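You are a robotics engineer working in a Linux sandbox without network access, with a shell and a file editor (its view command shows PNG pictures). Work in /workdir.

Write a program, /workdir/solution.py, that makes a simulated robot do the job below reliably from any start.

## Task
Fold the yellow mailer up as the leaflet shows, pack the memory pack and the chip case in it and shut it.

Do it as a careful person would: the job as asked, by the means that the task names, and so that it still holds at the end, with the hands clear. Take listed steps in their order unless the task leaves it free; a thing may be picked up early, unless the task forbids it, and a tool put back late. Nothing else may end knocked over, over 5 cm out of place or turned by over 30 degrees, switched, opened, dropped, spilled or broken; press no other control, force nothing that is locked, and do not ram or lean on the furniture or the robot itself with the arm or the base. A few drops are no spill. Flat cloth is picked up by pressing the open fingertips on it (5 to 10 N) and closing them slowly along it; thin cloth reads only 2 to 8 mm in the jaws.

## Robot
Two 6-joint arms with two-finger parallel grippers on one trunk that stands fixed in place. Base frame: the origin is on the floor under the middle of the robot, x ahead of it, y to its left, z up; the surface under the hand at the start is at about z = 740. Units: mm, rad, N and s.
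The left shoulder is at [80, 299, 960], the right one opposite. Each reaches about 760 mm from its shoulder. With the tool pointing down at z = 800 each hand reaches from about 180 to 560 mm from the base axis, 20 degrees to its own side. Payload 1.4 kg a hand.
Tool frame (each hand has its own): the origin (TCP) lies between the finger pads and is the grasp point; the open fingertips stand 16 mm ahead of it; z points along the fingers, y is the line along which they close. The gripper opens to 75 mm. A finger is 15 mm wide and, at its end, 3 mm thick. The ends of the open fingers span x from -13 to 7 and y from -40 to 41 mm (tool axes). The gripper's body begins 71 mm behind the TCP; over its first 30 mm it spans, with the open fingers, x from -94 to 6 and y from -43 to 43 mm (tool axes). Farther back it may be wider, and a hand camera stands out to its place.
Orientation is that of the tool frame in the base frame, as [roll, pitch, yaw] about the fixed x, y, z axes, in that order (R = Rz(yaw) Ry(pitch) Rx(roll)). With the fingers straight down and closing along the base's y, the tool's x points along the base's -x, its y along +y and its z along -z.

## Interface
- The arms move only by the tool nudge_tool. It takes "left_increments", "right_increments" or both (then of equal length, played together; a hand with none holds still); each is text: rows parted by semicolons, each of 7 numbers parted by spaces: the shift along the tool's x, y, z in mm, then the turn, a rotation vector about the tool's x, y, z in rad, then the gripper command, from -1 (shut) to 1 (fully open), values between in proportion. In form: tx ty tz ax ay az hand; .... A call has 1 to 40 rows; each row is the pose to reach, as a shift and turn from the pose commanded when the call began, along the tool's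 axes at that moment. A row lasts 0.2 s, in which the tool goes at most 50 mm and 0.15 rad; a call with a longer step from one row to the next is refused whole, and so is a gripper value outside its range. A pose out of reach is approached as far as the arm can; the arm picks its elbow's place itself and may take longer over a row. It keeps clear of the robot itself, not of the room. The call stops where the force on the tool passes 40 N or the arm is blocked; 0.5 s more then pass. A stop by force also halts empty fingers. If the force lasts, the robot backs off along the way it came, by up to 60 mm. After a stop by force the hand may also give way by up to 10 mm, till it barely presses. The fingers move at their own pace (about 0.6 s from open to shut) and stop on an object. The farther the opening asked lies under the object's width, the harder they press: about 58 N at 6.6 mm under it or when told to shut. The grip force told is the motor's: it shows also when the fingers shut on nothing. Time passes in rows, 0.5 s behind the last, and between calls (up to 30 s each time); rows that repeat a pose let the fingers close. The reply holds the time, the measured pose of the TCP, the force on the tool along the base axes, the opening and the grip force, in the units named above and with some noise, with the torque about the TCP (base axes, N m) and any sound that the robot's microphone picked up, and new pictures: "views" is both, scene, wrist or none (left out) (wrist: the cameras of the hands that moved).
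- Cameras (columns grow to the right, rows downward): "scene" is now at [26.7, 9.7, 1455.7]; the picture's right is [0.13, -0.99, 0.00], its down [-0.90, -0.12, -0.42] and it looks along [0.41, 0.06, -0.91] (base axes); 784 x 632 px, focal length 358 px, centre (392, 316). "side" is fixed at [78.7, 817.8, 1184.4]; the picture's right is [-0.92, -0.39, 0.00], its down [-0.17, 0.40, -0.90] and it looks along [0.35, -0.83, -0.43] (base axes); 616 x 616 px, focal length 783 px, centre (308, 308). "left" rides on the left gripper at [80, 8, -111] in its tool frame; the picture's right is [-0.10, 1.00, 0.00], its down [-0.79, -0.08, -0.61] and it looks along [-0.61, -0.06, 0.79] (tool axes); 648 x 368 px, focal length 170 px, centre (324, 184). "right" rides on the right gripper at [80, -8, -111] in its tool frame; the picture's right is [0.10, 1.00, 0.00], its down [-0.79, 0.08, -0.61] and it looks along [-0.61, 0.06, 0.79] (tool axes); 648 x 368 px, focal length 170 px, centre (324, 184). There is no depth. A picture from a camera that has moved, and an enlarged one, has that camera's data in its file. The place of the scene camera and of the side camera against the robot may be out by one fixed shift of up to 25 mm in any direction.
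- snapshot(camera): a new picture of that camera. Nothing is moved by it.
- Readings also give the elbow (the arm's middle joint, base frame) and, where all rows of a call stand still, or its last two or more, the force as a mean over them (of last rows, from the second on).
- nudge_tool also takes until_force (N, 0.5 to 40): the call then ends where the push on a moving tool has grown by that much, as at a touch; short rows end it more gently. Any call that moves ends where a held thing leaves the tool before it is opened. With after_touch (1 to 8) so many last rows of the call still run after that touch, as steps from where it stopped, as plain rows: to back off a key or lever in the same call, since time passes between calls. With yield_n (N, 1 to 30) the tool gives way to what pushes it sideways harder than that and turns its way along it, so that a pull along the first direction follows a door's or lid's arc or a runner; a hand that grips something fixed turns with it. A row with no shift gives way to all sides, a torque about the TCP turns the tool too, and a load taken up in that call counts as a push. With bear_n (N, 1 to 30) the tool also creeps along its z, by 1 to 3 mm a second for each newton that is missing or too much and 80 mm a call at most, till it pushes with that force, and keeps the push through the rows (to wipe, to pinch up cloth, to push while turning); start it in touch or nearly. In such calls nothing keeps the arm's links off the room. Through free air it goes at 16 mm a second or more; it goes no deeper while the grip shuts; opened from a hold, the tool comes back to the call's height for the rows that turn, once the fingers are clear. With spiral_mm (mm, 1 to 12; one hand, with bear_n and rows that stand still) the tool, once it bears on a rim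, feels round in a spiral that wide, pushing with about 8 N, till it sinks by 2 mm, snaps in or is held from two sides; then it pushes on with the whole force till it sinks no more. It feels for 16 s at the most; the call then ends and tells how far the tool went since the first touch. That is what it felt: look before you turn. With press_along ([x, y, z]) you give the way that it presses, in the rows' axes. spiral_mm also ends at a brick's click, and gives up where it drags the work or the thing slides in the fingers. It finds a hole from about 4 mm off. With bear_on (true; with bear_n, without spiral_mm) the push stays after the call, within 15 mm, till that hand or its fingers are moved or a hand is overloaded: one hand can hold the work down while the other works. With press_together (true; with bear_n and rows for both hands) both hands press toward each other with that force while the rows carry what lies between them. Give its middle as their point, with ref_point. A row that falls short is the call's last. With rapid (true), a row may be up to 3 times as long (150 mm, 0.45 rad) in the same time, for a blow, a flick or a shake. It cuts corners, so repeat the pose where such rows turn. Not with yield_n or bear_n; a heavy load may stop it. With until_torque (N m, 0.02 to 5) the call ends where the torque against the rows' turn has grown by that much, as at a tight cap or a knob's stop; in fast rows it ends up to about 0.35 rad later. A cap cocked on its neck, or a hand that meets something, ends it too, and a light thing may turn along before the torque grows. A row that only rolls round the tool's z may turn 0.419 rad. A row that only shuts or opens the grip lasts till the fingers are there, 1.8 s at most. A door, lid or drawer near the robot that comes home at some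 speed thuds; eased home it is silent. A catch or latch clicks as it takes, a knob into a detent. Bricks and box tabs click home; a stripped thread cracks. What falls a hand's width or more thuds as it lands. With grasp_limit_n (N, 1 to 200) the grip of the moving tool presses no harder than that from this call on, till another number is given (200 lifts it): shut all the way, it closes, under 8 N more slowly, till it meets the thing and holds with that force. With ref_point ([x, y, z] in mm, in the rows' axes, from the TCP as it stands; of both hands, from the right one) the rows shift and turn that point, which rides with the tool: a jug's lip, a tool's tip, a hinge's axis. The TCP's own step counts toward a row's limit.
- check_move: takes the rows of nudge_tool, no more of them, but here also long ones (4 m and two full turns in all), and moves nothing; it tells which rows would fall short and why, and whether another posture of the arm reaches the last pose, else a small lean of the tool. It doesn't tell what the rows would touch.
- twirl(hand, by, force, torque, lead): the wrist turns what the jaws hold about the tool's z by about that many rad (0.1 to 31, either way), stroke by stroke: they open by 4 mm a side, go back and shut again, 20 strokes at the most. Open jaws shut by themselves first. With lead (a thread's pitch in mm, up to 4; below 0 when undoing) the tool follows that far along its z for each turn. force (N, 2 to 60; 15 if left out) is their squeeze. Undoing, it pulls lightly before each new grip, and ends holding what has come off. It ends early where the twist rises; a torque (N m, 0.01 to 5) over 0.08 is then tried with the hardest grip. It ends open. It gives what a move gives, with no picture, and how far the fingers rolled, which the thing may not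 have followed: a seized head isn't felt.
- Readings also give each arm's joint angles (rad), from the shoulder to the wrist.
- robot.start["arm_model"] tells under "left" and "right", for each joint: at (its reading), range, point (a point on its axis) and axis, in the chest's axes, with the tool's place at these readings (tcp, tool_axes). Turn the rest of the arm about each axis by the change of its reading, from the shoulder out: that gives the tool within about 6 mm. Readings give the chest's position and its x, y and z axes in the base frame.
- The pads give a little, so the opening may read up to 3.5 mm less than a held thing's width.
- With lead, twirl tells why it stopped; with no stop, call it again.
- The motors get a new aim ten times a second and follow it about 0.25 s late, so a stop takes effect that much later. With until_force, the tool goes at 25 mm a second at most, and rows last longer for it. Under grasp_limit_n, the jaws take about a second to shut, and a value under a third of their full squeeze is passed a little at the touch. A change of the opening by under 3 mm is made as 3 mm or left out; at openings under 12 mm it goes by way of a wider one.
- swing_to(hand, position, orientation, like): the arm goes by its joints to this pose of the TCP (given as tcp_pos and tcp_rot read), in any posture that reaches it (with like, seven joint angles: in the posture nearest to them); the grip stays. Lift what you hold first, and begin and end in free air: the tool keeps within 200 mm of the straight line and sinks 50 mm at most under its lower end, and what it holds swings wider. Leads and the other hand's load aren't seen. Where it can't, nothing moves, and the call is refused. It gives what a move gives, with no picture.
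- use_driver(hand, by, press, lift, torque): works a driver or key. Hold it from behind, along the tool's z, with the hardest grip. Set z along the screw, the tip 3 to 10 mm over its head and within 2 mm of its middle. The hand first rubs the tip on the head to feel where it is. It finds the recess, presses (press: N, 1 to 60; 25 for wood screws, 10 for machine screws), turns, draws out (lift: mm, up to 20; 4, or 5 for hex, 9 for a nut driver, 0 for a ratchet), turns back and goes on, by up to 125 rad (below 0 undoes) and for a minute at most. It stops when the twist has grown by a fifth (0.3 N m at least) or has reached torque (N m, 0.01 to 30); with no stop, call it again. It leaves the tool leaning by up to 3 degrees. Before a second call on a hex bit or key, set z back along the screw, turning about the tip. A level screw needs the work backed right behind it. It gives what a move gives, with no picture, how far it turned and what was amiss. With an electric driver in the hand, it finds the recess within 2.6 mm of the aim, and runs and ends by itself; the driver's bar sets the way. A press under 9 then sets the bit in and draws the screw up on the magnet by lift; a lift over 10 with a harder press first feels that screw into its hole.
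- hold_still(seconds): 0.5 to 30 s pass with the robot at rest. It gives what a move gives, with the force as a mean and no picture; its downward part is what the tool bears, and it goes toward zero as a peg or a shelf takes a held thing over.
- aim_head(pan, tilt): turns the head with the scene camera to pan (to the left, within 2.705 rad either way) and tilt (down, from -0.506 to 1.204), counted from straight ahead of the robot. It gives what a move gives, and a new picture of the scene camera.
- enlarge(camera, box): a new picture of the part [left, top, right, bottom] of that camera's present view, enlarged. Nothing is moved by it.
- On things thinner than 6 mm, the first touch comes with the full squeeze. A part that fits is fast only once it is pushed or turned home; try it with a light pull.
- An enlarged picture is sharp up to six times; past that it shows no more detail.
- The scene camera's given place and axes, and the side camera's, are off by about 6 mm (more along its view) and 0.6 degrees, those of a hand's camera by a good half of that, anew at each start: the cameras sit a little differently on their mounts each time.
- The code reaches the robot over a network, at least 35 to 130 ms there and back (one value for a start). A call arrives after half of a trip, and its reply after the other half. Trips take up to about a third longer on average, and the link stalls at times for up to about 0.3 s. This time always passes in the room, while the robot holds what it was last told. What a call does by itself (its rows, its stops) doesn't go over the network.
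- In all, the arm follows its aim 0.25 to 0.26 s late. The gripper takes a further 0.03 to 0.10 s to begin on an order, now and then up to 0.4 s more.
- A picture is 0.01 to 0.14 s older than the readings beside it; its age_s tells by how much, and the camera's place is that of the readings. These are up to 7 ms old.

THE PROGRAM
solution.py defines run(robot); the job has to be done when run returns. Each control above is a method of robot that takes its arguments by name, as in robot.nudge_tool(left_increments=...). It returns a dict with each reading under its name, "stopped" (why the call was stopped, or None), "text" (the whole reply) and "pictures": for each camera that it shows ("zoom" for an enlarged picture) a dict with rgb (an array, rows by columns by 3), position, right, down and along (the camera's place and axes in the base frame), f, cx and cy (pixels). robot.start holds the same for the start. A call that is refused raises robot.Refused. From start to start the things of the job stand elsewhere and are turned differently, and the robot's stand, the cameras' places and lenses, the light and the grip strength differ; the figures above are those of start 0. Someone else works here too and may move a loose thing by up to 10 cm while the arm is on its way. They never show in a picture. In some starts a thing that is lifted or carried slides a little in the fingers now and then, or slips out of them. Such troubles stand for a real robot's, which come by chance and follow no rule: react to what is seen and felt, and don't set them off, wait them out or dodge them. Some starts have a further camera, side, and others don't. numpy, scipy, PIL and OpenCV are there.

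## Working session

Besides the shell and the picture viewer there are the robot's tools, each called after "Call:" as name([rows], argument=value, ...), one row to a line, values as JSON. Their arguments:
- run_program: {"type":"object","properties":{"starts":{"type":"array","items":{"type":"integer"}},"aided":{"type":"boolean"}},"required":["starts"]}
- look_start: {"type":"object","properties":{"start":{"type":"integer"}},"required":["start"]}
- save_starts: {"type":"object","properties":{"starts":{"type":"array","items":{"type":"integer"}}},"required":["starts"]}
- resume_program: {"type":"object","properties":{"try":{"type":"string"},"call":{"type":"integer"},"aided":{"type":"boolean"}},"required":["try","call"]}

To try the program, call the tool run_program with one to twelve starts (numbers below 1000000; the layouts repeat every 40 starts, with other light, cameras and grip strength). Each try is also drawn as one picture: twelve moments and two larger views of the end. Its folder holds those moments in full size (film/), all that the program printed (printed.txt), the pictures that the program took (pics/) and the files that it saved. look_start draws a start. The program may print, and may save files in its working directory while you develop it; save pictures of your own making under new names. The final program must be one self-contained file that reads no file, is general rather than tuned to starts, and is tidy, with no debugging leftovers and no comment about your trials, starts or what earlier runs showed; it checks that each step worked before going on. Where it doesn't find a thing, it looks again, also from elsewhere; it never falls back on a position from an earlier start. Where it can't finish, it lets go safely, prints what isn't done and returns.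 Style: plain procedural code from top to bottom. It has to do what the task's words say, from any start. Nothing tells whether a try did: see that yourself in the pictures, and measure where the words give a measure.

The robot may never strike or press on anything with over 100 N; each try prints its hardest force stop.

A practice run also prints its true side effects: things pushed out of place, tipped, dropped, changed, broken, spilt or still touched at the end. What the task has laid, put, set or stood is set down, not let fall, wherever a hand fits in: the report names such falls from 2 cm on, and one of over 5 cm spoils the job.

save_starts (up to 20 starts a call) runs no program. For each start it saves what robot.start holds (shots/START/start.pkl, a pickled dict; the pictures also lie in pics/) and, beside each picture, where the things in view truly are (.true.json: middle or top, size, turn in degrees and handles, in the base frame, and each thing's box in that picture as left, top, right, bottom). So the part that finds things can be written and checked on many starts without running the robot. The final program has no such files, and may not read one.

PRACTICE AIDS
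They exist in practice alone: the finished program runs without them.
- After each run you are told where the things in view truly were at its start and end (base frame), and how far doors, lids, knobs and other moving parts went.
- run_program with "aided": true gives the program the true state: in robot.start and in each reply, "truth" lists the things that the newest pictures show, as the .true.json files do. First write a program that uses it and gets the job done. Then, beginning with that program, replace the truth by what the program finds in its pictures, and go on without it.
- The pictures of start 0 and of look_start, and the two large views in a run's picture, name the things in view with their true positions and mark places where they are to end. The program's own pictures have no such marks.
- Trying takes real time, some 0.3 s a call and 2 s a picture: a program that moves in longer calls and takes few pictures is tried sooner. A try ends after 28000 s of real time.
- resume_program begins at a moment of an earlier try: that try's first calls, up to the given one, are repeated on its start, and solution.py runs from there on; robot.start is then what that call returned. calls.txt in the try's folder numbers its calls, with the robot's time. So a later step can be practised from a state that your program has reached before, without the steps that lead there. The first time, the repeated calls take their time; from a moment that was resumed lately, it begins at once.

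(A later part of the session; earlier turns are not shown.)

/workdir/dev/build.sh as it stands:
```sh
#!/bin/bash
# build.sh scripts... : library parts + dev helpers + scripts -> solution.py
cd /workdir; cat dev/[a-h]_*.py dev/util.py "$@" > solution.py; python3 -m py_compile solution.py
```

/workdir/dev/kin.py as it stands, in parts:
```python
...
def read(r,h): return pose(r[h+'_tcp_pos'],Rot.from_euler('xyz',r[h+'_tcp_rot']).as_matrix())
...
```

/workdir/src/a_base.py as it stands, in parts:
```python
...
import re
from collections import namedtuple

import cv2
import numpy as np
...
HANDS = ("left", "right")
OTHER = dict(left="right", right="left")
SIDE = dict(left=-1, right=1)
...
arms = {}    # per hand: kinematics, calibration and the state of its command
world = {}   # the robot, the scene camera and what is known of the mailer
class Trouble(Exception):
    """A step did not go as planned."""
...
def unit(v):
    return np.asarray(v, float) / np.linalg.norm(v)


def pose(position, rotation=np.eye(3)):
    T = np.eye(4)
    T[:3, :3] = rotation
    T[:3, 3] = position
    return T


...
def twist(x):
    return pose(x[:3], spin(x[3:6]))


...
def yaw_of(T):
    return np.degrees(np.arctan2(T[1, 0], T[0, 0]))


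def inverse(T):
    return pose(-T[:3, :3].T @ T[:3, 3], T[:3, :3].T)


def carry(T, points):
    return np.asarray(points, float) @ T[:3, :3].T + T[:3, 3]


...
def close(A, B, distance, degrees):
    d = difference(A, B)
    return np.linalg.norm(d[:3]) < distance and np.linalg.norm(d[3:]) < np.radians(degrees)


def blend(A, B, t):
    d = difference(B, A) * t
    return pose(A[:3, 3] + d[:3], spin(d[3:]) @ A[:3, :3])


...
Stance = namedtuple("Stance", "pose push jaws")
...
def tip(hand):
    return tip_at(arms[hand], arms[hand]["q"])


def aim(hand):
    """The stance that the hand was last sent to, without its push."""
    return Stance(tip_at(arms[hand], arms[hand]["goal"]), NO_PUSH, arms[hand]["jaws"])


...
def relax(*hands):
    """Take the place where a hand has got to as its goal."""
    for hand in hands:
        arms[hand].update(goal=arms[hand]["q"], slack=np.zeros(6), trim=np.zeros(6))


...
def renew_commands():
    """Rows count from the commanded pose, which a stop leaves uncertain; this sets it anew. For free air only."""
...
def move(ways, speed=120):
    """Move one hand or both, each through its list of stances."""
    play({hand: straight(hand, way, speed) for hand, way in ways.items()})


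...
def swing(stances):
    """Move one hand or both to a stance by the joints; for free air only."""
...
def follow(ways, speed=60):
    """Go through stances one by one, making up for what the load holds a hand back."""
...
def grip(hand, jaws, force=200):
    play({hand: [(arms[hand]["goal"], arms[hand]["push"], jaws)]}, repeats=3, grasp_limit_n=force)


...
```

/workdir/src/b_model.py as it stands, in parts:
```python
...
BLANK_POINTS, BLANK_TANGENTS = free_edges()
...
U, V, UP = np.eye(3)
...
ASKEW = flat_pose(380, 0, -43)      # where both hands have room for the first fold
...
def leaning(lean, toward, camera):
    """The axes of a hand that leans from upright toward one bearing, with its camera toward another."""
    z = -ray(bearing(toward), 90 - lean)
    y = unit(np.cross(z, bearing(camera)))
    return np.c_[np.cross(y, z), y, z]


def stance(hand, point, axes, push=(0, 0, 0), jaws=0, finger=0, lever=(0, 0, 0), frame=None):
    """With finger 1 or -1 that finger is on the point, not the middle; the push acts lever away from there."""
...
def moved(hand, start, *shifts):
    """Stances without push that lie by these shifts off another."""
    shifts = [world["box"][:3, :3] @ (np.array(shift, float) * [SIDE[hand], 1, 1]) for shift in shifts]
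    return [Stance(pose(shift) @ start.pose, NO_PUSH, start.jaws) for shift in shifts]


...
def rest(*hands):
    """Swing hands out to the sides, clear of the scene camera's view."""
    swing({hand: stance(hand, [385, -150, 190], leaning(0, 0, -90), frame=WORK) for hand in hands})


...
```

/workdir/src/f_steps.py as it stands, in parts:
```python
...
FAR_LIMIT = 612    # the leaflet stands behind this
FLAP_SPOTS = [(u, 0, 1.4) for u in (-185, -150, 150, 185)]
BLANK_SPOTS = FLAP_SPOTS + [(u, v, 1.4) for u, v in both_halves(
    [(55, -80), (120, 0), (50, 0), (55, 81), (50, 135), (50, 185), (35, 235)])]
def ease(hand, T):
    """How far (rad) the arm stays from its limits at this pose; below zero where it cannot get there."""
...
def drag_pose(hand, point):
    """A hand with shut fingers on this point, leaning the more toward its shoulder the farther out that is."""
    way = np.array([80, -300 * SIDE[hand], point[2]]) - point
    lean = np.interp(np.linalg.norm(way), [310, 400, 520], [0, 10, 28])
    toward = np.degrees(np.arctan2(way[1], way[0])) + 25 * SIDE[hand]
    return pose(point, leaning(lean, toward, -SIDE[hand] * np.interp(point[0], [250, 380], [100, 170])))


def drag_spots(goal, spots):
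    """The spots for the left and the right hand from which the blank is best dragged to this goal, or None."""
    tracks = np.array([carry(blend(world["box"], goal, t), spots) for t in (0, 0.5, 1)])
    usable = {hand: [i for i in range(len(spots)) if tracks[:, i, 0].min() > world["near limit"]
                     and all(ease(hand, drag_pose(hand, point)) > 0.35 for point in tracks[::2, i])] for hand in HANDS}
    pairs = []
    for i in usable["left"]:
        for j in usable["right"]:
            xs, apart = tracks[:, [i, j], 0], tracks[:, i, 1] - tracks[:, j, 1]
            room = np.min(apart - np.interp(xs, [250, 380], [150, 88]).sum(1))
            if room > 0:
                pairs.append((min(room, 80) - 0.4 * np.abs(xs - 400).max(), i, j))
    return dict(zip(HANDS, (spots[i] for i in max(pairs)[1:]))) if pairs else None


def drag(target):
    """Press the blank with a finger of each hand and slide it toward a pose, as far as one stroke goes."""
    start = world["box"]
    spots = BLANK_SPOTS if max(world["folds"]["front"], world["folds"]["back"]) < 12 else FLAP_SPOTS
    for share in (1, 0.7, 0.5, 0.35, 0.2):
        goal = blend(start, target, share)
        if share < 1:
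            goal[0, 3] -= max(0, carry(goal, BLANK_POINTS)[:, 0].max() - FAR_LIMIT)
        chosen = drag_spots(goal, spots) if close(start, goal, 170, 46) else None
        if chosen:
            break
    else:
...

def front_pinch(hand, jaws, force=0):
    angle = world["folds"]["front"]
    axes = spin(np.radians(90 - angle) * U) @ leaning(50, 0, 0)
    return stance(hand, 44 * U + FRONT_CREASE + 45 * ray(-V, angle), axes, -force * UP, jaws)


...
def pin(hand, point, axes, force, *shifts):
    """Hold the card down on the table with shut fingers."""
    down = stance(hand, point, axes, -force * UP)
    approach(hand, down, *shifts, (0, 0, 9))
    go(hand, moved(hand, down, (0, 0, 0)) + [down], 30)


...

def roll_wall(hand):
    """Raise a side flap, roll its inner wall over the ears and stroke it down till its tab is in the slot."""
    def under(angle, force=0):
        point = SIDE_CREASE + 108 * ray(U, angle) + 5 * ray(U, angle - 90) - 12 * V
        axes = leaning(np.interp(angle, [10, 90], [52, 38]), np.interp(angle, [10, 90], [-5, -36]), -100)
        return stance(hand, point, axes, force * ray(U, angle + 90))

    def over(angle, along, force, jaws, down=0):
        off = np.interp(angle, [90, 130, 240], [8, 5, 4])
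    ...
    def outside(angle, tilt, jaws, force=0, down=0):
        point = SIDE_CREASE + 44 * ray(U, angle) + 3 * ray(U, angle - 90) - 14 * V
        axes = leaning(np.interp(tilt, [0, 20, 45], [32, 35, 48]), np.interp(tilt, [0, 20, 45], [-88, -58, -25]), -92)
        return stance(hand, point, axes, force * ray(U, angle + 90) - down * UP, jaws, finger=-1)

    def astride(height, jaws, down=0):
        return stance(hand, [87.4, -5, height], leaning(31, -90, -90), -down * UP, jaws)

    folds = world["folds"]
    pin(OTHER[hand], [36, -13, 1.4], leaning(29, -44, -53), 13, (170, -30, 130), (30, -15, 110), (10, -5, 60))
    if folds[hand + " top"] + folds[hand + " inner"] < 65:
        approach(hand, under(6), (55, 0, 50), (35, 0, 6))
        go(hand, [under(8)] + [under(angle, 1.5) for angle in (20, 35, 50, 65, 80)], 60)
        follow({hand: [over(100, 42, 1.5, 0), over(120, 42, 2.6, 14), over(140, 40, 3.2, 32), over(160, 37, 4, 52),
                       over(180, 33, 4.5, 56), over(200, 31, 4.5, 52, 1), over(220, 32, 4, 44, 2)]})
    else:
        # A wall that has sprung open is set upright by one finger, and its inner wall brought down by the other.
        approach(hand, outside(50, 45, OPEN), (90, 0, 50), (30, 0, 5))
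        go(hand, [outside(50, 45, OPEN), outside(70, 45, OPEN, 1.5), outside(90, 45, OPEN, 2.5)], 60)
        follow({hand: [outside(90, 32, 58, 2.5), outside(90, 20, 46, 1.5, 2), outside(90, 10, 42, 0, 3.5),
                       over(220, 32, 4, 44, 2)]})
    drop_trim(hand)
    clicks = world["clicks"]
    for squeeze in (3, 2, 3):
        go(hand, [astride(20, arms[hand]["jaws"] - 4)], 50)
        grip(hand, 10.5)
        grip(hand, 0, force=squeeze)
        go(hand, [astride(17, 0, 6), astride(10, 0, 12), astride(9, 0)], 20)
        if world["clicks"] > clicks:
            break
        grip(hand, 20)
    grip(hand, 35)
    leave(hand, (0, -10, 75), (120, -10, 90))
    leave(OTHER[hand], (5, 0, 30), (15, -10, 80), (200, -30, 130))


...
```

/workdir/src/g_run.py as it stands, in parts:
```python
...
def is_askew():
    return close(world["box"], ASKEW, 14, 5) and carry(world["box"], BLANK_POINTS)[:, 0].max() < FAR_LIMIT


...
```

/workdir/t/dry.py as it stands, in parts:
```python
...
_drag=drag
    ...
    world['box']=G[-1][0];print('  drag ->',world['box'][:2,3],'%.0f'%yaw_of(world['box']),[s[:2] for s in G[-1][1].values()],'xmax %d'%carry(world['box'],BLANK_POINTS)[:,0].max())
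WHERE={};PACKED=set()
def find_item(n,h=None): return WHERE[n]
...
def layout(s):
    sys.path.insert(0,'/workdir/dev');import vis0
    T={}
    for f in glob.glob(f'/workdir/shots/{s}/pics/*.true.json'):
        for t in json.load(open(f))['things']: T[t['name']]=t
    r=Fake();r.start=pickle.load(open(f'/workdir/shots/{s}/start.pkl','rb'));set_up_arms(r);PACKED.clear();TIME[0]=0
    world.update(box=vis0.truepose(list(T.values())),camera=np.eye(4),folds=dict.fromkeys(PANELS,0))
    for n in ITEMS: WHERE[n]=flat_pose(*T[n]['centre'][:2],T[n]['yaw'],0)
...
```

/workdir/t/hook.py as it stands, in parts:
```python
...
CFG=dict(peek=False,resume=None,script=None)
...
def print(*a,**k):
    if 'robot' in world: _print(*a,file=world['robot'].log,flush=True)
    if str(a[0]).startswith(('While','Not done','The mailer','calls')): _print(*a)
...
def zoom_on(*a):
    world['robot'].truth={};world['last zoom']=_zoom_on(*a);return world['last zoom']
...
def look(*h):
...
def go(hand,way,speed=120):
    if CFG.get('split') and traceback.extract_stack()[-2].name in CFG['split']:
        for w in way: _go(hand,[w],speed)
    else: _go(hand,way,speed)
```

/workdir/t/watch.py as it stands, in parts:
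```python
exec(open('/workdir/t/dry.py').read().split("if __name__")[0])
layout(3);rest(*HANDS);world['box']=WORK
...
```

View /workdir/shots/20/pics/000_scene.png

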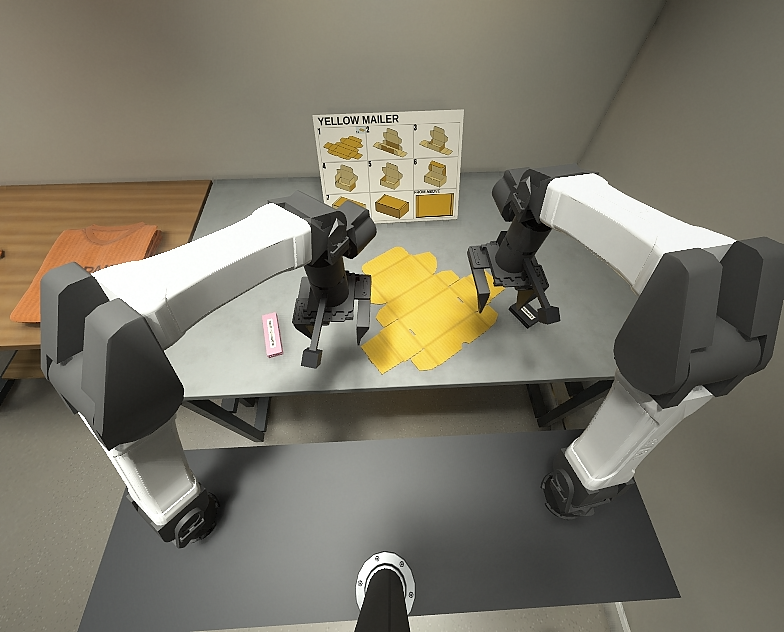

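```bash
cd /workdir; python3 - <<'E'
p='src/f_steps.py';s=open(p).read()
a=s.index('def drag_spots');b=s.index('def front_pinch')
new='''def usable_spots(hand, goal, spots):
    """The spots that a hand can keep pressed while the blank slides to this goal, each with its track."""
    tracks = np.array([carry(blend(world["box"], goal, t), spots) for t in (0, 0.5, 1)]).swapaxes(0, 1)
    return [(spot, track) for spot, track in zip(spots, tracks) if track[:, 0].min() > world["near limit"]
            and all(ease(hand, drag_pose(hand, point)) > 0.35 for point in track[::2])]


def drag_spots(goal, spots):
    """The spots for the left and the right hand from which the blank is best dragged to this goal, or None."""
    pairs = []
    for (left, a), (right, b) in product(*(usable_spots(hand, goal, spots) for hand in HANDS)):
        xs = np.c_[a[:, 0], b[:, 0]]
        room = np.min(a[:, 1] - b[:, 1] - np.interp(xs, [250, 380], [150, 88]).sum(1))
        if room > 0:
            pairs.append((min(room, 80) - 0.4 * np.abs(xs - 400).max(), left, right))
    return dict(zip(HANDS, max(pairs)[1:])) if pairs else None


def plan_drag(target):
    """How far toward a pose one stroke takes the blank, and the spot to press for each hand that takes part."""
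    start = world["box"]
    spots = BLANK_SPOTS if max(world["folds"]["front"], world["folds"]["back"]) < 12 else FLAP_SPOTS
    for share in (1, 0.7, 0.5, 0.35, 0.2):
        goal = blend(start, target, share)
        if share < 1:
            goal[0, 3] -= max(0, carry(goal, BLANK_POINTS)[:, 0].max() - FAR_LIMIT)
        if close(start, goal, 170, 46) and (chosen := drag_spots(goal, spots)):
            return goal, chosen
    # What both hands cannot reach, the nearer one pulls in by a spot near its middle.
    hand, way = "left" if start[1, 3] > 0 else "right", target[:3, 3] - start[:3, 3]
    goal = pose(way * min(0.7, 110 / np.linalg.norm(way))) @ start
    usable = [spot for spot, _ in usable_spots(hand, goal, spots)]
    if not usable:
        raise Trouble("the mailer lies out of reach")
    leading = BLANK_MIDDLE + 40 * unit(way) @ start[:3, :3]
    return goal, {hand: min(usable, key=lambda spot: np.linalg.norm(spot - leading))}


def drag(target):
    """Press the blank with the fingers and slide it toward a pose, as far as one stroke goes."""
    goal, chosen = plan_drag(target)
    ways, press = {}, np.r_[-12 * UP, 0, 0, 0]
    for hand, spot in chosen.items():
        track = [carry(blend(world["box"], goal, t), spot) for t in (0, 0.1, 0.55, 1)]
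        ways[hand] = [Stance(drag_pose(hand, track[0]), press, 0)]
        for a, b in zip(track, track[1:]):
            pull = 7 * (b - a) / (np.linalg.norm(b - a) + 0.1)
            ways[hand].append(Stance(drag_pose(hand, b), press + np.r_[pull, 0, 0, 0], 0))
    swing({hand: moved(hand, way[0], (0, 0, 70))[0] for hand, way in ways.items()})
    move({hand: moved(hand, way[0], (0, 0, 14)) for hand, way in ways.items()})
    move({hand: moved(hand, way[0], (0, 0, 0)) + way[:1] for hand, way in ways.items()}, 30)
    move({hand: way[1:] for hand, way in ways.items()}, 50)
    follow({hand: way[-1:] * 3 for hand, way in ways.items()})
    world["box"] = goal
    relax(*ways)
    move({hand: moved(hand, aim(hand), (0, 0, 0), (0, 0, 70)) for hand in ways})
    rest(*ways)


'''
s=s[:a]+new+s[b:]
s=s.replace('FLAP_SPOTS = [','BLANK_MIDDLE = 45 * V\nFLAP_SPOTS = [',1)
open(p,'w').write(s)
p='src/a_base.py';s=open(p).read()
s=s.replace('from collections import namedtuple\n','from collections import namedtuple\nfrom itertools import product\n');open(p,'w').write(s)
p='t/dry.py';s=open(p).read()
a=s.index('def drag(target):');b=s.index('WHERE={}')
s=s[:a]+'''def drag(target):
    g,c=plan_drag(target);_drag(target)
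    print('  drag ->',world['box'][:2,3],'%.0f'%yaw_of(world['box']),{h:s[:2] for h,s in c.items()},'xmax %d'%carry(world['box'],BLANK_POINTS)[:,0].max())
'''+s[b:]
open(p,'w').write(s)
E
cat > /tmp/d1.py <<'E'
import sys
rng=np.random.default_rng(int(sys.argv[2]))
bad=0;single=0;N=0;mx=0
for s in range(int(sys.argv[2]),40,4):
  for k in range(14):
    layout(s)
    for a in arms.values():
        a['offsets']=rng.normal(0,.025,6);a['base']=twist(np.r_[rng.normal(0,6,3),0,0,0])
    ang=rng.uniform(0,6.3);r=0 if k<3 else rng.uniform(40,100)
    world['box']=pose([r*np.cos(ang),r*np.sin(ang),0])@world['box']
    world['near limit']=np.clip(carry(world['box'],BLANK_POINTS)[:,0].min()+55,240,325)
    st=world['box'];log=[];N+=1
    try:
        for n in range(9):
            if is_askew(): break
            g,c=plan_drag(ASKEW);world['box']=g;log.append(len(c))
        else: log.append('NEVER')
    except Trouble as e: log.append('FAIL');bad+=1
    if 1 in log or 'FAIL' in log or 'NEVER' in log or len(log)>4: print(s,k,st[:2,3],'%.0f'%yaw_of(st),log,world['box'][:2,3],'%.0f'%yaw_of(world['box']),flush=True)
print(N,bad)
E
nproc; for i in 0 1 2 3; do python3 t/dry.py "$(cat /tmp/d1.py)" $i > /tmp/o$i & done; wait; cat /tmp/o[0-3]
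```

```text
2
8 5 [ 543.7 -119.8] -41 [1, 2] [380.   0.] -43
16 3 [518.7  90.2] -113 [1, 2, 2] [380.   0.] -43
16 8 [538.9  73. ] -113 [1, 2, 2] [380.   0.] -43
16 9 [522.5  68.8] -113 [1, 2, 2] [380.   0.] -43
16 10 [536.5  96.3] -113 [1, 2, 2] [380.   0.] -43
20 3 [ 548. -115.] -56 [1, 2] [380.   0.] -43
20 4 [ 541.9 -132.1] -56 [1, 2] [380.   0.] -43
20 5 [ 559.7 -119.4] -56 [1, 2] [380.   0.] -43
20 6 [ 534.2 -168.9] -56 [1, 2] [380.   0.] -43
20 7 [ 500.  -251.1] -56 [1, 2] [380.   0.] -43
20 8 [ 513.2 -115.4] -56 [1, 2] [380.   0.] -43
20 9 [ 574.1 -153.6] -56 [1, 2] [380.   0.] -43
20 10 [ 528.9 -107.4] -56 [1, 2] [380.   0.] -43
20 11 [ 502.3 -222.8] -56 [1, 2] [380.   0.] -43
36 10 [196.1 -33.1] -79 [1, 2] [380.   0.] -43
140 0
5 7 [535.4  74.8] -97 [1, 2, 2] [380.   0.] -43
5 8 [534.7  36.7] -97 [1, 2, 2] [380.   0.] -43
5 12 [530.6 -48.5] -97 [1, 2, 2] [380.   0.] -43
5 13 [525.1  55.3] -97 [1, 2, 2] [380.   0.] -43
13 5 [525.6 -98. ] -94 [1, 2, 2] [380.   0.] -43
17 4 [540.3 -86.9] -84 [1, 2] [380.   0.] -43
17 7 [516.7 -99. ] -84 [1, 2] [380.   0.] -43
140 0
2 9 [214.8  18.2] -97 [1, 2, 2] [380.   0.] -43
6 4 [558.1  40.3] -85 [1, 2] [380.   0.] -43
10 9 [545.9 179.8] -105 [1, 2, 2] [380.   0.] -43
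10 13 [523.4 190.9] -105 [1, 2, 2] [380.   0.] -43
22 4 [528.7  66.8] -95 [1, 2, 2] [380.   0.] -43
38 3 [595.   57.2] -127 [1, 2, 2] [380.   0.] -43
38 4 [558.3 -17.3] -127 [1, 2, 2] [380.   0.] -43
38 6 [600.5 -10.5] -127 [1, 2, 2] [380.   0.] -43
38 7 [529.7 -15.4] -127 [1, 2, 2] [380.   0.] -43
38 10 [563.5 -41.1] -127 [1, 2, 2] [380.   0.] -43
38 11 [525.6 -44.7] -127 [1, 2, 2] [380.   0.] -43
38 12 [607.5  29.3] -127 [1, 2, 2] [380.   0.] -43
38 13 [537.1  -8.1] -127 [1, 2, 2] [380.   0.] -43
140 0
7 3 [568.2 -64.3] -93 [1, 2, 2] [380.   0.] -43
7 8 [525.8 -92.3] -93 [1, 2, 2] [380.   0.] -43
7 12 [ 565.  -145.2] -93 [1, 2, 2] [380.   0.] -43
19 10 [545.6  38.6] -136 [1, 2, 2, 2, 2] [380.   0.] -43
23 10 [555.3  67.8] -88 [1, 2] [380.   0.] -43
23 11 [563.9  74.4] -88 [1, 2] [380.   0.] -43
39 3 [573.6 130.1] -81 [1, 2] [380.   0.] -43
39 9 [534.6 162.1] -81 [1, 2] [380.   0.] -43
39 12 [582.3 180.7] -81 [1, 2] [380.   0.] -43
140 0
```

```bash
cd /workdir; cat runs/116_start93/log.txt | tail -60 | cut -c1-170; cat t/build.sh; cat t/lg.py
```

```text
    left goal [-253.7  -12.    56.3] is [-255.2  -12.6   53.1] F [ 1.7 -6.2  2.1] gap 0.0 42.1
T262 roll_wall:1249
    left goal [-233.7  -12.    12.3] is [-234.2  -16.     8.7] F [-1.7 -0.1  2.9] gap 0.0 42.8
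T263 roll_wall:1250
    left goal [-114.5  -12.   105.5] is [-110.3  -13.1  108.8] F [-1.9  0.8 -4.1] gap 0.0 42.5
T264 roll_wall:1251
    left goal [-87.3 -14.  101.6] is [-83.8 -16.4 103.7] F [ 1.2  6.1 -1. ] gap 0.0 42.1
T265 roll_wall:1251
    left goal [-77.8 -14.8  95.5] is [-74.6 -17.2  97.1] F [-5.9 -5.   1. ] gap 13.9 0.0
T266 roll_wall:1251
    left goal [-75.4 -15.5  84.3] is [-68.5 -15.3  85.7] F [-4.1 -4.2  1.5] gap 32.2 0.2
T267 roll_wall:1251
    left goal [-80.  -15.6  72.2] is [-81.1 -15.1  69.6] F [-5.  -2.4  2.4] gap 52.2 0.3
T268 roll_wall:1251
    left goal [-82.5 -14.9  62.4] is [-88.5 -15.1  60.7] F [-4.2 -3.6  3.7] gap 55.1 0.3
T269 roll_wall:1251
    left goal [-82.9 -14.   51.9] is [-90.  -13.9  53. ] F [1.6 0.2 7.3] gap 52.2 0.3
T270 roll_wall:1251
    left goal [-82.3 -14.   41.2] is [-95.9 -20.6  30.4] F [2.  0.6 3.3] gap 44.4 1.1
T271 roll_wall:1262
    left goal [-87.4  -5.   20. ] is [-81.2  -4.1  22.6] F [-1.9 -4.2  3.2] gap 41.5 0.4
T272 roll_wall:1263
    left goal [-87.4  -5.   20. ] is [-87.1  -3.   22.6] F [-3.8 -5.1  4.5] gap 11.9 7.2
T273 roll_wall:1264
    left goal [-87.4  -5.   20. ] is [-87.1  -2.9  22.6] F [-2.5 -5.1  4.7] gap 11.9 6.7
T274 roll_wall:1265
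    left goal [-87.4  -5.    9. ] is [-88.3 -11.    4.5] F [-0.6 -0.8  3.8] gap 9.3 6.6
T275 roll_wall:1268
    left goal [-87.4  -5.    9. ] is [-88.4 -10.9   4.8] F [-0.2  0.6  0.8] gap 20.3 0.1
T276 roll_wall:1262
    left goal [-87.4  -5.   20. ] is [-85.4  -5.4  21.4] F [-0.  -1.1 -4.7] gap 17.1 0.1
T277 roll_wall:1263
    left goal [-87.4  -5.   20. ] is [-87.6  -5.8  21.3] F [-1.6 -1.3 -4.4] gap 10.4 0.8
T278 roll_wall:1264
    left goal [-87.4  -5.   20. ] is [-88.6  -5.6  21.6] F [ 0.   0.7 -0.3] gap 8.7 37.4
T279 roll_wall:1265
    left goal [-87.4  -5.    9. ] is [-87.9  -6.7  19.7] F [-1.8 -3.2 16.4] gap 8.7 36.6
T280 roll_wall:1268
    left goal [-87.4  -5.    9. ] is [-88.2  -5.6  20.8] F [ 0.4 -0.5  0.2] gap 19.7 0.0
T281 roll_wall:1262
    left goal [-87.4  -5.   20. ] is [-87.3  -2.9  22.6] F [-1.2 -1.6 -3.4] gap 15.7 0.1
T282 roll_wall:1263
    left goal [-87.4  -5.   20. ] is [-88.2  -3.1  22.9] F [ 0.3 -0.9  0.5] gap 10.7 1.5
T283 roll_wall:1264
    left goal [-87.4  -5.   20. ] is [-88.7  -3.1  22.9] F [-0.6 -0.4  0.3] gap 9.0 17.3
   call 284 ['roll_wall'] ['heard: click']
T284 roll_wall:1265
    left goal [-87.4  -5.    9. ] is [-88.1  -3.4  18.3] F [-2.6 -3.5 13.9] gap 9.0 19.2
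T285 roll_wall:1269
    left goal [-87.4  -5.    9. ] is [-88.4  -3.   19.4] F [-0.4 -0.9  0.2] gap 35.1 0.1
T286 roll_wall:1270
    left goal [-207.4  -15.    99. ] is [-208.3  -13.   101. ] F [ 2.5  4.9 -0.1] gap 35.1 0.0
T287 roll_wall:1270
    left goal [-389.5 -140.4  190. ] is [-390.1 -141.2  190.5] F [ 1.3 -0.7 -3. ] gap 0.0 42.0
T288 roll_wall:1271
    right goal [236.  -43.  131.4] is [235.5 -43.  132.9] F [-2.3 -0.3 -4.7] gap 0.0 42.4
T289 roll_wall:1271
    right goal [ 380. -166.  190.] is [ 381.3 -166.1  190. ] F [-2.2  0.8 -3.7] gap 0.0 42.8
L290 648s [roll] [384.5   0.8] -88.2 moved [-0.5  1.3] -0.1 fr=87 ba=87 li=4 tu=-2 lfe=94 lbe=94 lo=90 lt=76 li=103 rfe=89 rbe=91 rw=2 rt=17 
calls 290 clock 648.7 clicks 1
#!/bin/bash
# build.sh [extra files]: src parts (+ dev hook etc.) -> solution.py
cd /workdir; cat src/[a-z]_*.py "$@" > solution.py; python3 -m py_compile solution.py
# compact logs: lg.py RUN [from-pattern]; shows only changed folds
import sys,re,glob
pat=sys.argv[2] if len(sys.argv)>2 else None
for d in sorted(glob.glob('/workdir/runs/%s*'%sys.argv[1]),key=lambda d:int(d.split('start')[-1])):
    if not glob.glob(d+'/log.txt'): continue
    print('==',d.split('/')[-1]);on=pat is None;last={}
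    for l in open(d+'/log.txt').read().split('\n'):
        if 'stops so far' in l and 'topped' not in l: continue
        on=on or bool(re.search(pat,l))
        m=re.match(r'(L\d+) \d+s \[(.*?)\] (.*?) moved (\[.*?\] \S+)\s*(tilt \d+)?(.*)',l)
        if m:
            f=dict(x.split('=') for x in m[6].split() if '=' in x);ch=' '.join('%s=%s'%(k,f.get(k,0)) for k in {**last,**f} if abs(float(f.get(k,0))-float(last.get(k,0)))>1.5);last={**last,**{k:f.get(k,0) for k in {**last,**f} if abs(float(f.get(k,0))-float(last.get(k,0)))>1.5}}
            w=m[2].split();l='%s %s: %s %s %s %s'%(m[1],' '.join(w[:1]+w[-3:]).replace('the ',''),re.sub(r'\.\d?','',m[3]),m[5] or '',ch,' '.join(x for x in m[6].split() if '=' not in x))
        elif 'held thing left' in l and 'click' not in l or l.startswith(('  item','calls')) or not l: continue
        elif 'click' in l: l='   click '+re.findall(r"'(\w+)'\]",l)[0]
        if on: print(re.sub(r' +',' ',l).replace('[ ','[')[:170])
```

```bash
cd /workdir; python3 - <<'E'
p='src/f_steps.py';s=open(p).read()
s=s.replace('''    def astride(height, jaws, down=0):
        return stance(hand, [87.4, -5, height], leaning(31, -90, -90), -down * UP, jaws)

    folds = world["folds"]
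    pin(OTHER''','''    folds = world["folds"]
    pin(OTHER''')
a=s.index('    clicks = world["clicks"]\n');b=s.index('    grip(hand, 35)\n')
s=s[:a]+'    stroke_wall(hand)\n'+s[b:]
s=s.replace('def roll_wall(hand):','''def stroke_wall(hand):
    """Pinch a rolled side wall shut and stroke it downward, again and again till its tab clicks into the slot."""
    def astride(height, jaws, down=0):
        return stance(hand, [87.4, -5, height], leaning(31, -90, -90), -down * UP, jaws)

    clicks = world["clicks"]
    for squeeze in (3, 2, 3, 2, 3, 2, 3, 2):
        go(hand, [astride(20, arms[hand]["jaws"] - 4)], 50)
        grip(hand, 10.5)
        grip(hand, 0, force=squeeze)
        go(hand, [astride(17, 0, 6), astride(10, 0, 12), astride(9, 0)], 20)
        if world["clicks"] > clicks:
            break
        grip(hand, 20)


def roll_wall(hand):''')
open(p,'w').write(s)
E
cat > /tmp/stroke.py <<'E'
def TOP(hand):
    zoom_on(inverse(world['camera'])@world['box'],np.array([87*SIDE[hand],0,50])+70*np.vstack([np.eye(3),-np.eye(3)]),0)
    T=world['robot'].truth
    return ' '.join('%s=%s'%(k[0],T.get(hand+' '+k,{}).get('now')) for k in('outer wall','wall top','inner wall'))
def RD(hand):
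    m=world['robot'].move;p=(inverse(world['box'])@tip(hand))[:3,3]
    return 'u%.1f v%.1f z%.1f Fz%.0f gap%.1f N%.0f'%(abs(p[0]),p[1],p[2],m[hand+'_contact_force'][2],m[hand+'_finger_gap'],m[hand+'_finger_force'])
def stroke_wall(hand):
    def astride(height, jaws, down=0):
        return stance(hand, [87.4, -5, height], leaning(31, -90, -90), -down * UP, jaws)
    clicks = world["clicks"]
    for k,(ask,down,hold) in enumerate(CFG['strokes'](hand)):
        go(hand, [astride(20, arms[hand]["jaws"] - 4)], 50)
        if ask>0: grip(hand, ask)
        else: grip(hand,10.5);grip(hand,0,force=-ask);ask=0
        a=RD(hand)+' '+(TOP(hand) if CFG.get('tops') else '')
        go(hand, [astride(17, ask, down/2)]+[astride(10, ask, down)]*(1+hold), 20)
        b=RD(hand)
        go(hand,[astride(9, ask)], 20)
        print('S',hand,k,(ask,down,hold),'|',a,'|',b,'|',TOP(hand),'CLICK' if world["clicks"] > clicks else '')
        if world["clicks"] > clicks:
            break
        grip(hand, 20)
E
cat > /tmp/c.py <<'E'
def script():
    for h in HANDS:
        renew_commands();roll_wall(h);look('front','back',h+' outer',h+' top',h+' inner')
CFG.update(resume='113_start93/ck_255.pkl',script=script,tops=1,strokes=lambda h:[(a,12,4) for a in((8,7,6,5,7,6) if h=='left' else (6.5,6.5,5,5,8,8))])
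E
t/build.sh t/hook.py /tmp/stroke.py /tmp/c.py
```

```text
(no output)
```

Call:
resume_program(try="113_start93", call=255, aided=true)

```text
start 93: the program ran to its end; ended at 675 s after 54 calls; force stops 0; side effects: none; picture: runs/117_start93/film.png
truly, at the start (base frame, mm): yellow mailer middle [433.0, -126.0, 741.0], turned -94.0 degrees; memory pack middle [420.0, 244.0, 748.0], turned 52.0 degrees; yellow mailer inside top [437.0, -127.0, 743.0], turned -94.0 degrees; chip case middle [498.0, -434.0, 748.0], turned -22.0 degrees; yellow mailer right inner wall middle [419.0, -311.0, 741.0], turned to -0.0 degrees (shut 90.0, open 0.0); yellow mailer right wall top middle [422.0, -279.0, 741.0], turned to -0.0 degrees (shut 90.0, open 0.0); yellow mailer right front ear middle [345.0, -230.0, 741.0], turned to -0.0 degrees (shut 90.0, open 0.0); yellow mailer right outer wall middle [424.0, -246.0, 741.0], turned to -0.0 degrees (shut 90.0, open 0.0)
truly, at the end (base frame, mm): yellow mailer middle [383.0, 3.0, 741.0], turned -89.0 degrees; memory pack middle [415.0, 372.0, 748.0], turned -1.0 degrees; yellow mailer inside top [387.0, 3.0, 743.0], turned -89.0 degrees; chip case middle [498.0, -434.0, 748.0], turned -22.0 degrees; yellow mailer left lid wing middle [434.0, 106.0, 851.0], turned to -1.0 degrees (shut 90.0, open 0.0); yellow mailer left wall top middle [381.0, 91.0, 801.0], turned to 81.5 degrees (shut 90.0, open 0.0); yellow mailer right wall top middle [386.0, -84.0, 801.0], turned to 81.7 degrees (shut 90.0, open 0.0); yellow mailer left front ear middle [352.0, 90.0, 770.0], turned to 89.4 degrees (shut 90.0, open 0.0); yellow mailer right lid wing middle [439.0, -96.0, 851.0], turned to 0.2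 degrees (shut 90.0, open 0.0); yellow mailer right front ear middle [356.0, -85.0, 770.0], turned to 89.4 degrees (shut 90.0, open 0.0); yellow mailer left outer wall middle [381.0, 94.0, 771.0], turned to 89.6 degrees (shut 90.0, open 0.0); yellow mailer right outer wall middle [386.0, -88.0, 771.0], turned to 89.6 degrees (shut 90.0, open 0.0); yellow mailer left inner wall middle [381.0, 87.0, 773.0], turned to 97.7 degrees (shut 90.0, open 0.0); yellow mailer right inner wall middle [386.0, -81.0, 773.0], turned to 97.6 degrees (shut 90.0, open 0.0); yellow mailer left back ear middle [410.0, 92.0, 770.0], turned to 89.4 degrees (shut 90.0, open 0.0); yellow mailer right back ear middle [415.0, -84.0, 770.0], turned to 89.4 degrees (shut 90.0, open 0.0)
truly, parts that move: yellow mailer right inner wall turns from 90 (shut) to 0 (open) degrees: -0 at the start, -0 to 111.8 on the way, 97.6 at the end; yellow mailer right wall top turns from 90 (shut) to 0 (open) degrees: -0 at the start, -0 to 92.9 on the way, 81.7 at the end; yellow mailer right front ear turns from 90 (shut) to 0 (open) degrees: -0 at the start, -0 to 90 on the way, 89.4 at the end; yellow mailer right outer wall turns from 90 (shut) to 0 (open) degrees: -0 at the start, -0 to 90.4 on the way, 89.6 at the end; yellow mailer left inner wall turns from 90 (shut) to 0 (open) degrees: 1 at the start, 1 to 111.6 on the way, 97.7 at the end; yellow mailer left wall top turns from 90 (shut) to 0 (open) degrees: 9 at the start, 9 to 90.9 on the way, 81.5 at the end; yellow mailer left lid wing turns from 90 (shut) to 0 (open) degrees: -1 at the start, -1 to -1 on the way, -1 at the end; yellow mailer left outer wall turns from 90 (shut) to 0 (open) degrees: 4.9 at the start, 4.9 to 90.5 on the way, 89.6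 at the end
calls 309 clock 675.1 clicks 2
```

```bash
cd /workdir; cat $(ls -d runs/*|tail -1)/log.txt | cut -c1-220
```

```text
   call 274 ['roll_wall', 'stroke_wall'] ['heard: click']
S left 0 (8, 12, 4) | u88.5 v-4.3 z21.2 Fz4 gap9.0 N11 o=90.0 w=68.3 i=111.6 | u88.4 v-6.1 z7.7 Fz15 gap9.3 N12 | o=90.0 w=82.6 i=97.8 CLICK
L282 621s [lift the side flaps] [384.    0.6] -88.2 moved [-0.2  0.8] -0.1 fr=87 ba=85 li=6 tu=-2 lfe=94 lbe=94 lo=90 lt=84 li=96 rfe=89 rbe=91 rw=2 rt=17 
   call 301 ['roll_wall', 'stroke_wall'] ['heard: click']
S right 0 (6.5, 12, 4) | u86.8 v-4.4 z22.5 Fz5 gap9.0 N15 o=90.0 w=68.2 i=111.8 | u88.2 v-5.2 z16.3 Fz22 gap9.3 N21 | o=89.9 w=82.4 i=98.1 CLICK
L309 675s [lift the side flaps] [384.8   0.3] -87.9 moved [0.3 0.7] 0.3 fr=88 ba=88 li=3 lfe=94 lbe=94 lo=90 lt=84 li=96 rfe=89 rbe=91 ro=90 rt=91 ri=89 
calls 309 clock 675.1 clicks 2
```

```bash
cd /workdir; python3 - <<'E'
p='src/f_steps.py';s=open(p).read()
a=s.index('    for squeeze in (3, 2, 3, 2');b=s.index('        if world["clicks"] > clicks:')
s=s[:a]+'''    for jaws in (7.5, 6.5, 8.5, 5.5, 7.5, 6.5):    # a little under the wall's width, so that the pads can slide
        go(hand, [astride(20, arms[hand]["jaws"] - 4)], 50)
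        grip(hand, jaws)
        go(hand, [astride(17, jaws, 6)] + 5 * [astride(10, jaws, 12)] + [astride(9, jaws)], 20)
'''+s[b:]
open(p,'w').write(s)
E
echo "CFG.update(strokes=lambda h:[(a,12,4) for a in(7.5, 6.5, 8.5, 5.5, 7.5, 6.5)])" > /tmp/c.py; t/build.sh t/hook.py /tmp/stroke.py /tmp/c.py
```

```text
(no output)
```

Call:
run_program(starts=[140,141,135,134,85,87,28,29,30,31,32,36], aided=true)

```text
start 140: the program ran to its end; ended at 1054 s after 499 calls; force stops 0; side effects: none; picture: runs/118_start140/film.png
truly, at the start (base frame, mm): yellow mailer middle [488.0, -157.0, 741.0], turned -56.0 degrees; memory pack middle [450.0, 270.0, 748.0], turned 15.0 degrees; yellow mailer inside top [492.0, -155.0, 743.0], turned -56.0 degrees; chip case middle [481.0, -391.0, 748.0], turned 30.0 degrees; yellow mailer left inner wall middle [386.0, -3.0, 741.0], turned to -0.0 degrees (shut 90.0, open 0.0); yellow mailer left wall top middle [403.0, -30.0, 741.0], turned to -0.0 degrees (shut 90.0, open 0.0); yellow mailer left outer wall middle [422.0, -57.0, 741.0], turned to -0.0 degrees (shut 90.0, open 0.0); yellow mailer left front ear middle [361.0, -110.0, 741.0], turned to -0.0 degrees (shut 90.0, open 0.0); yellow mailer left back ear middle [494.0, -22.0, 741.0], turned to 0.0 degrees (shut 90.0, open 0.0); yellow mailer left lid wing middle [566.0, 16.0, 741.0], turned to 0.0 degrees (shut 90.0, open 0.0); yellow mailer front wall middle [421.0, -202.0, 741.0], turned to 0.0 degrees (shut 90.0, open 0.0); yellow mailer back wall middle [556.0, -112.0, 741.0], turned to -0.0 degrees (shut 90.0, open 0.0); yellow mailer right front ear middle [483.0, -293.0, 741.0], turned to -0.0 degrees (shut 90.0, open 0.0); yellow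 mailer lid middle [622.0, -68.0, 741.0], turned to -0.0 degrees (shut 90.0, open 0.0)
truly, at the end (base frame, mm): yellow mailer middle [386.0, 3.0, 741.0], turned -90.0 degrees; memory pack middle [394.0, 2.0, 751.0], turned -89.0 degrees; yellow mailer inside top [390.0, 3.0, 743.0], turned -90.0 degrees; chip case middle [389.0, 2.0, 767.0], turned 3.0 degrees; yellow mailer left wall top middle [386.0, 91.0, 800.0], turned to 92.2 degrees (shut 90.0, open 0.0); yellow mailer right wall top middle [387.0, -85.0, 800.0], turned to 93.6 degrees (shut 90.0, open 0.0); yellow mailer left front ear middle [357.0, 91.0, 770.0], turned to 89.4 degrees (shut 90.0, open 0.0); yellow mailer right front ear middle [357.0, -85.0, 770.0], turned to 89.4 degrees (shut 90.0, open 0.0); yellow mailer left outer wall middle [386.0, 94.0, 771.0], turned to 89.5 degrees (shut 90.0, open 0.0); yellow mailer right outer wall middle [387.0, -88.0, 771.0], turned to 89.5 degrees (shut 90.0, open 0.0); yellow mailer left inner wall middle [386.0, 87.0, 772.0], turned to 87.1 degrees (shut 90.0, open 0.0); yellow mailer right inner wall middle [387.0, -81.0, 771.0], turned to 85.7 degrees (shut 90.0, open 0.0); yellow mailer left lid wing middle [387.0, 83.0, 777.0], turned to 89.0 degrees (shut 90.0, open 0.0); yellow mailer right lid wing middle [388.0, -77.0, 777.0], turned to 89.0 degrees (shut 90.0, open 0.0); yellow mailer left back ear middle [414.0, 91.0, 769.0], turned to 89.5 degrees (shut 90.0, open 0.0); yellow mailer right back ear middle [415.0, -84.0, 769.0], turned to 89.5 degrees (shut 90.0, open 0.0)
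truly, parts that move: yellow mailer left inner wall turns from 90 (shut) to 0 (open) degrees: -0 at the start, -0 to 111 on the way, 87.1 at the end; yellow mailer left wall top turns from 90 (shut) to 0 (open) degrees: -0 at the start, -0 to 93.1 on the way, 92.2 at the end; yellow mailer left outer wall turns from 90 (shut) to 0 (open) degrees: -0 at the start, -0.2 to 90.5 on the way, 89.5 at the end; yellow mailer left front ear turns from 90 (shut) to 0 (open) degrees: -0 at the start, -22.9 to 156.5 on the way, 89.4 at the end; yellow mailer left back ear turns from 90 (shut) to 0 (open) degrees: 0 at the start, -35.9 to 161.5 on the way, 89.5 at the end; yellow mailer left lid wing turns from 90 (shut) to 0 (open) degrees: 0 at the start, 0 to 151.3 on the way, 89 at the end; yellow mailer front wall turns from 90 (shut) to 0 (open) degrees: 0 at the start, -4 to 146.8 on the way, 89.2 at the end; yellow mailer back wall turns from 90 (shut) to 0 (open) degrees: -0 at the start, -0.1 to 150.6 on the way, 91.2 at the end
The mailer is folded, packed and shut.
calls 499 clock 1053.5 clicks 2

start 141: the program ran to its end; ended at 1092 s after 533 calls; force stops 0; side effects: none; picture: runs/118_start141/film.png
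truly, at the start (base frame, mm): yellow mailer middle [374.0, 102.0, 741.0], turned -52.0 degrees; memory pack middle [344.0, 418.0, 748.0], turned -29.0 degrees; yellow mailer inside top [377.0, 104.0, 743.0], turned -52.0 degrees; chip case middle [379.0, -225.0, 748.0], turned 2.0 degrees; yellow mailer left back ear middle [370.0, 238.0, 741.0], turned to 0.0 degrees (shut 90.0, open 0.0); yellow mailer front wall middle [310.0, 53.0, 741.0], turned to 0.0 degrees (shut 90.0, open 0.0); yellow mailer left lid wing middle [439.0, 280.0, 741.0], turned to 0.0 degrees (shut 90.0, open 0.0); yellow mailer right front ear middle [378.0, -34.0, 741.0], turned to -0.0 degrees (shut 90.0, open 0.0); yellow mailer left inner wall middle [261.0, 249.0, 741.0], turned to -0.0 degrees (shut 90.0, open 0.0); yellow mailer left wall top middle [280.0, 223.0, 741.0], turned to -0.0 degrees (shut 90.0, open 0.0); yellow mailer left outer wall middle [300.0, 197.0, 741.0], turned to -0.0 degrees (shut 90.0, open 0.0); yellow mailer left front ear middle [244.0, 140.0, 741.0], turned to -0.0 degrees (shut 90.0, open 0.0); yellow mailer right outer wall middle [448.0, 7.0, 741.0], turned to -0.0 degrees (shut 90.0, open 0.0); yellow mailer back wall middle [438.0, 152.0, 741.0], turned to -0.0 degrees (shut 90.0, open 0.0); yellow mailer lid middle [501.0, 200.0, 741.0], turned to -0.0 degrees (shut 90.0, open 0.0); yellow mailer right wall top middle [468.0, -19.0, 741.0], turned to -0.0 degrees (shut 90.0, open 0.0)
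truly, at the end (base frame, mm): yellow mailer middle [386.0, 10.0, 741.0], turned -91.0 degrees; memory pack middle [393.0, 8.0, 751.0], turned -93.0 degrees; yellow mailer inside top [390.0, 10.0, 743.0], turned -91.0 degrees; chip case middle [387.0, 9.0, 767.0], turned 1.0 degrees; yellow mailer left wall top middle [388.0, 97.0, 800.0], turned to 93.8 degrees (shut 90.0, open 0.0); yellow mailer left front ear middle [359.0, 98.0, 770.0], turned to 89.4 degrees (shut 90.0, open 0.0); yellow mailer right wall top middle [383.0, -78.0, 800.0], turned to 91.9 degrees (shut 90.0, open 0.0); yellow mailer right front ear middle [354.0, -77.0, 770.0], turned to 89.4 degrees (shut 90.0, open 0.0); yellow mailer left outer wall middle [388.0, 101.0, 771.0], turned to 89.5 degrees (shut 90.0, open 0.0); yellow mailer right outer wall middle [383.0, -81.0, 771.0], turned to 89.5 degrees (shut 90.0, open 0.0); yellow mailer left inner wall middle [388.0, 94.0, 771.0], turned to 85.5 degrees (shut 90.0, open 0.0); yellow mailer left lid wing middle [389.0, 90.0, 777.0], turned to 89.0 degrees (shut 90.0, open 0.0); yellow mailer right inner wall middle [383.0, -74.0, 772.0], turned to 87.4 degrees (shut 90.0, open 0.0); yellow mailer right lid wing middle [385.0, -70.0, 777.0], turned to 89.0 degrees (shut 90.0, open 0.0); yellow mailer left back ear middle [416.0, 97.0, 769.0], turned to 89.5 degrees (shut 90.0, open 0.0); yellow mailer right back ear middle [412.0, -79.0, 769.0], turned to 89.5 degrees (shut 90.0, open 0.0)
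truly, parts that move: yellow mailer left back ear turns from 90 (shut) to 0 (open) degrees: 0 at the start, -35.2 to 162.1 on the way, 89.5 at the end; yellow mailer front wall turns from 90 (shut) to 0 (open) degrees: 0 at the start, -4.3 to 145.6 on the way, 89.1 at the end; yellow mailer left lid wing turns from 90 (shut) to 0 (open) degrees: 0 at the start, 0 to 148.9 on the way, 89 at the end; yellow mailer right front ear turns from 90 (shut) to 0 (open) degrees: -0 at the start, -19.9 to 156.8 on the way, 89.4 at the end; yellow mailer left inner wall turns from 90 (shut) to 0 (open) degrees: -0 at the start, -0 to 111.2 on the way, 85.5 at the end; yellow mailer left wall top turns from 90 (shut) to 0 (open) degrees: -0 at the start, -0 to 94.9 on the way, 93.8 at the end; yellow mailer left outer wall turns from 90 (shut) to 0 (open) degrees: -0 at the start, -0.1 to 90.5 on the way, 89.5 at the end; yellow mailer left front ear turns from 90 (shut) to 0 (open) degrees: -0 at the start, -19.9 to 160.8 on the way, 89.4 at the end
While trying to pack the memory pack: the memory pack lies out of reach.
The mailer is folded, packed and shut.
calls 533 clock 1092.0 clicks 2

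start 135: the program ran to its end; ended at 1042 s after 486 calls; force stops 0; side effects: none; picture: runs/118_start135/film.png
truly, at the start (base frame, mm): yellow mailer middle [303.0, -55.0, 741.0], turned -108.0 degrees; memory pack middle [362.0, 272.0, 748.0], turned -43.0 degrees; yellow mailer inside top [307.0, -56.0, 743.0], turned -108.0 degrees; chip case middle [440.0, -395.0, 748.0], turned 1.0 degrees; yellow mailer right back ear middle [344.0, -185.0, 741.0], turned to 0.0 degrees (shut 90.0, open 0.0); yellow mailer right wall top middle [255.0, -201.0, 741.0], turned to -0.0 degrees (shut 90.0, open 0.0); yellow mailer right outer wall middle [265.0, -169.0, 741.0], turned to -0.0 degrees (shut 90.0, open 0.0); yellow mailer right inner wall middle [245.0, -231.0, 741.0], turned to -0.0 degrees (shut 90.0, open 0.0); yellow mailer right lid wing middle [424.0, -202.0, 741.0], turned to 0.0 degrees (shut 90.0, open 0.0); yellow mailer left front ear middle [263.0, 74.0, 741.0], turned to -0.0 degrees (shut 90.0, open 0.0); yellow mailer front wall middle [227.0, -30.0, 741.0], turned to 0.0 degrees (shut 90.0, open 0.0); yellow mailer back wall middle [380.0, -81.0, 741.0], turned to -0.0 degrees (shut 90.0, open 0.0); yellow mailer left outer wall middle [342.0, 59.0, 741.0], turned to -0.0 degrees (shut 90.0, open 0.0); yellow mailer right front ear middle [193.0, -134.0, 741.0], turned to -0.0 degrees (shut 90.0, open 0.0); yellow mailer left wall top middle [352.0, 90.0, 741.0], turned to -0.0 degrees (shut 90.0, open 0.0); yellow mailer lid middle [456.0, -106.0, 741.0], turned to -0.0 degrees (shut 90.0, open 0.0)
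truly, at the end (base frame, mm): yellow mailer middle [382.0, 0.0, 741.0], turned -90.0 degrees; memory pack middle [390.0, -3.0, 751.0], turned -91.0 degrees; yellow mailer inside top [386.0, 0.0, 743.0], turned -90.0 degrees; chip case middle [387.0, -1.0, 767.0], turned 0.0 degrees; yellow mailer left wall top middle [382.0, 88.0, 800.0], turned to 91.7 degrees (shut 90.0, open 0.0); yellow mailer right wall top middle [381.0, -88.0, 800.0], turned to 93.3 degrees (shut 90.0, open 0.0); yellow mailer left front ear middle [353.0, 88.0, 770.0], turned to 89.4 degrees (shut 90.0, open 0.0); yellow mailer right front ear middle [352.0, -88.0, 770.0], turned to 89.4 degrees (shut 90.0, open 0.0); yellow mailer left outer wall middle [382.0, 91.0, 771.0], turned to 89.5 degrees (shut 90.0, open 0.0); yellow mailer right outer wall middle [381.0, -91.0, 771.0], turned to 89.5 degrees (shut 90.0, open 0.0); yellow mailer left inner wall middle [382.0, 84.0, 772.0], turned to 87.6 degrees (shut 90.0, open 0.0); yellow mailer right inner wall middle [381.0, -84.0, 771.0], turned to 85.9 degrees (shut 90.0, open 0.0); yellow mailer left lid wing middle [383.0, 80.0, 777.0], turned to 89.0 degrees (shut 90.0, open 0.0); yellow mailer right lid wing middle [382.0, -80.0, 777.0], turned to 89.0 degrees (shut 90.0, open 0.0); yellow mailer left back ear middle [410.0, 87.0, 769.0], turned to 89.5 degrees (shut 90.0, open 0.0); yellow mailer right back ear middle [410.0, -88.0, 769.0], turned to 89.5 degrees (shut 90.0, open 0.0)
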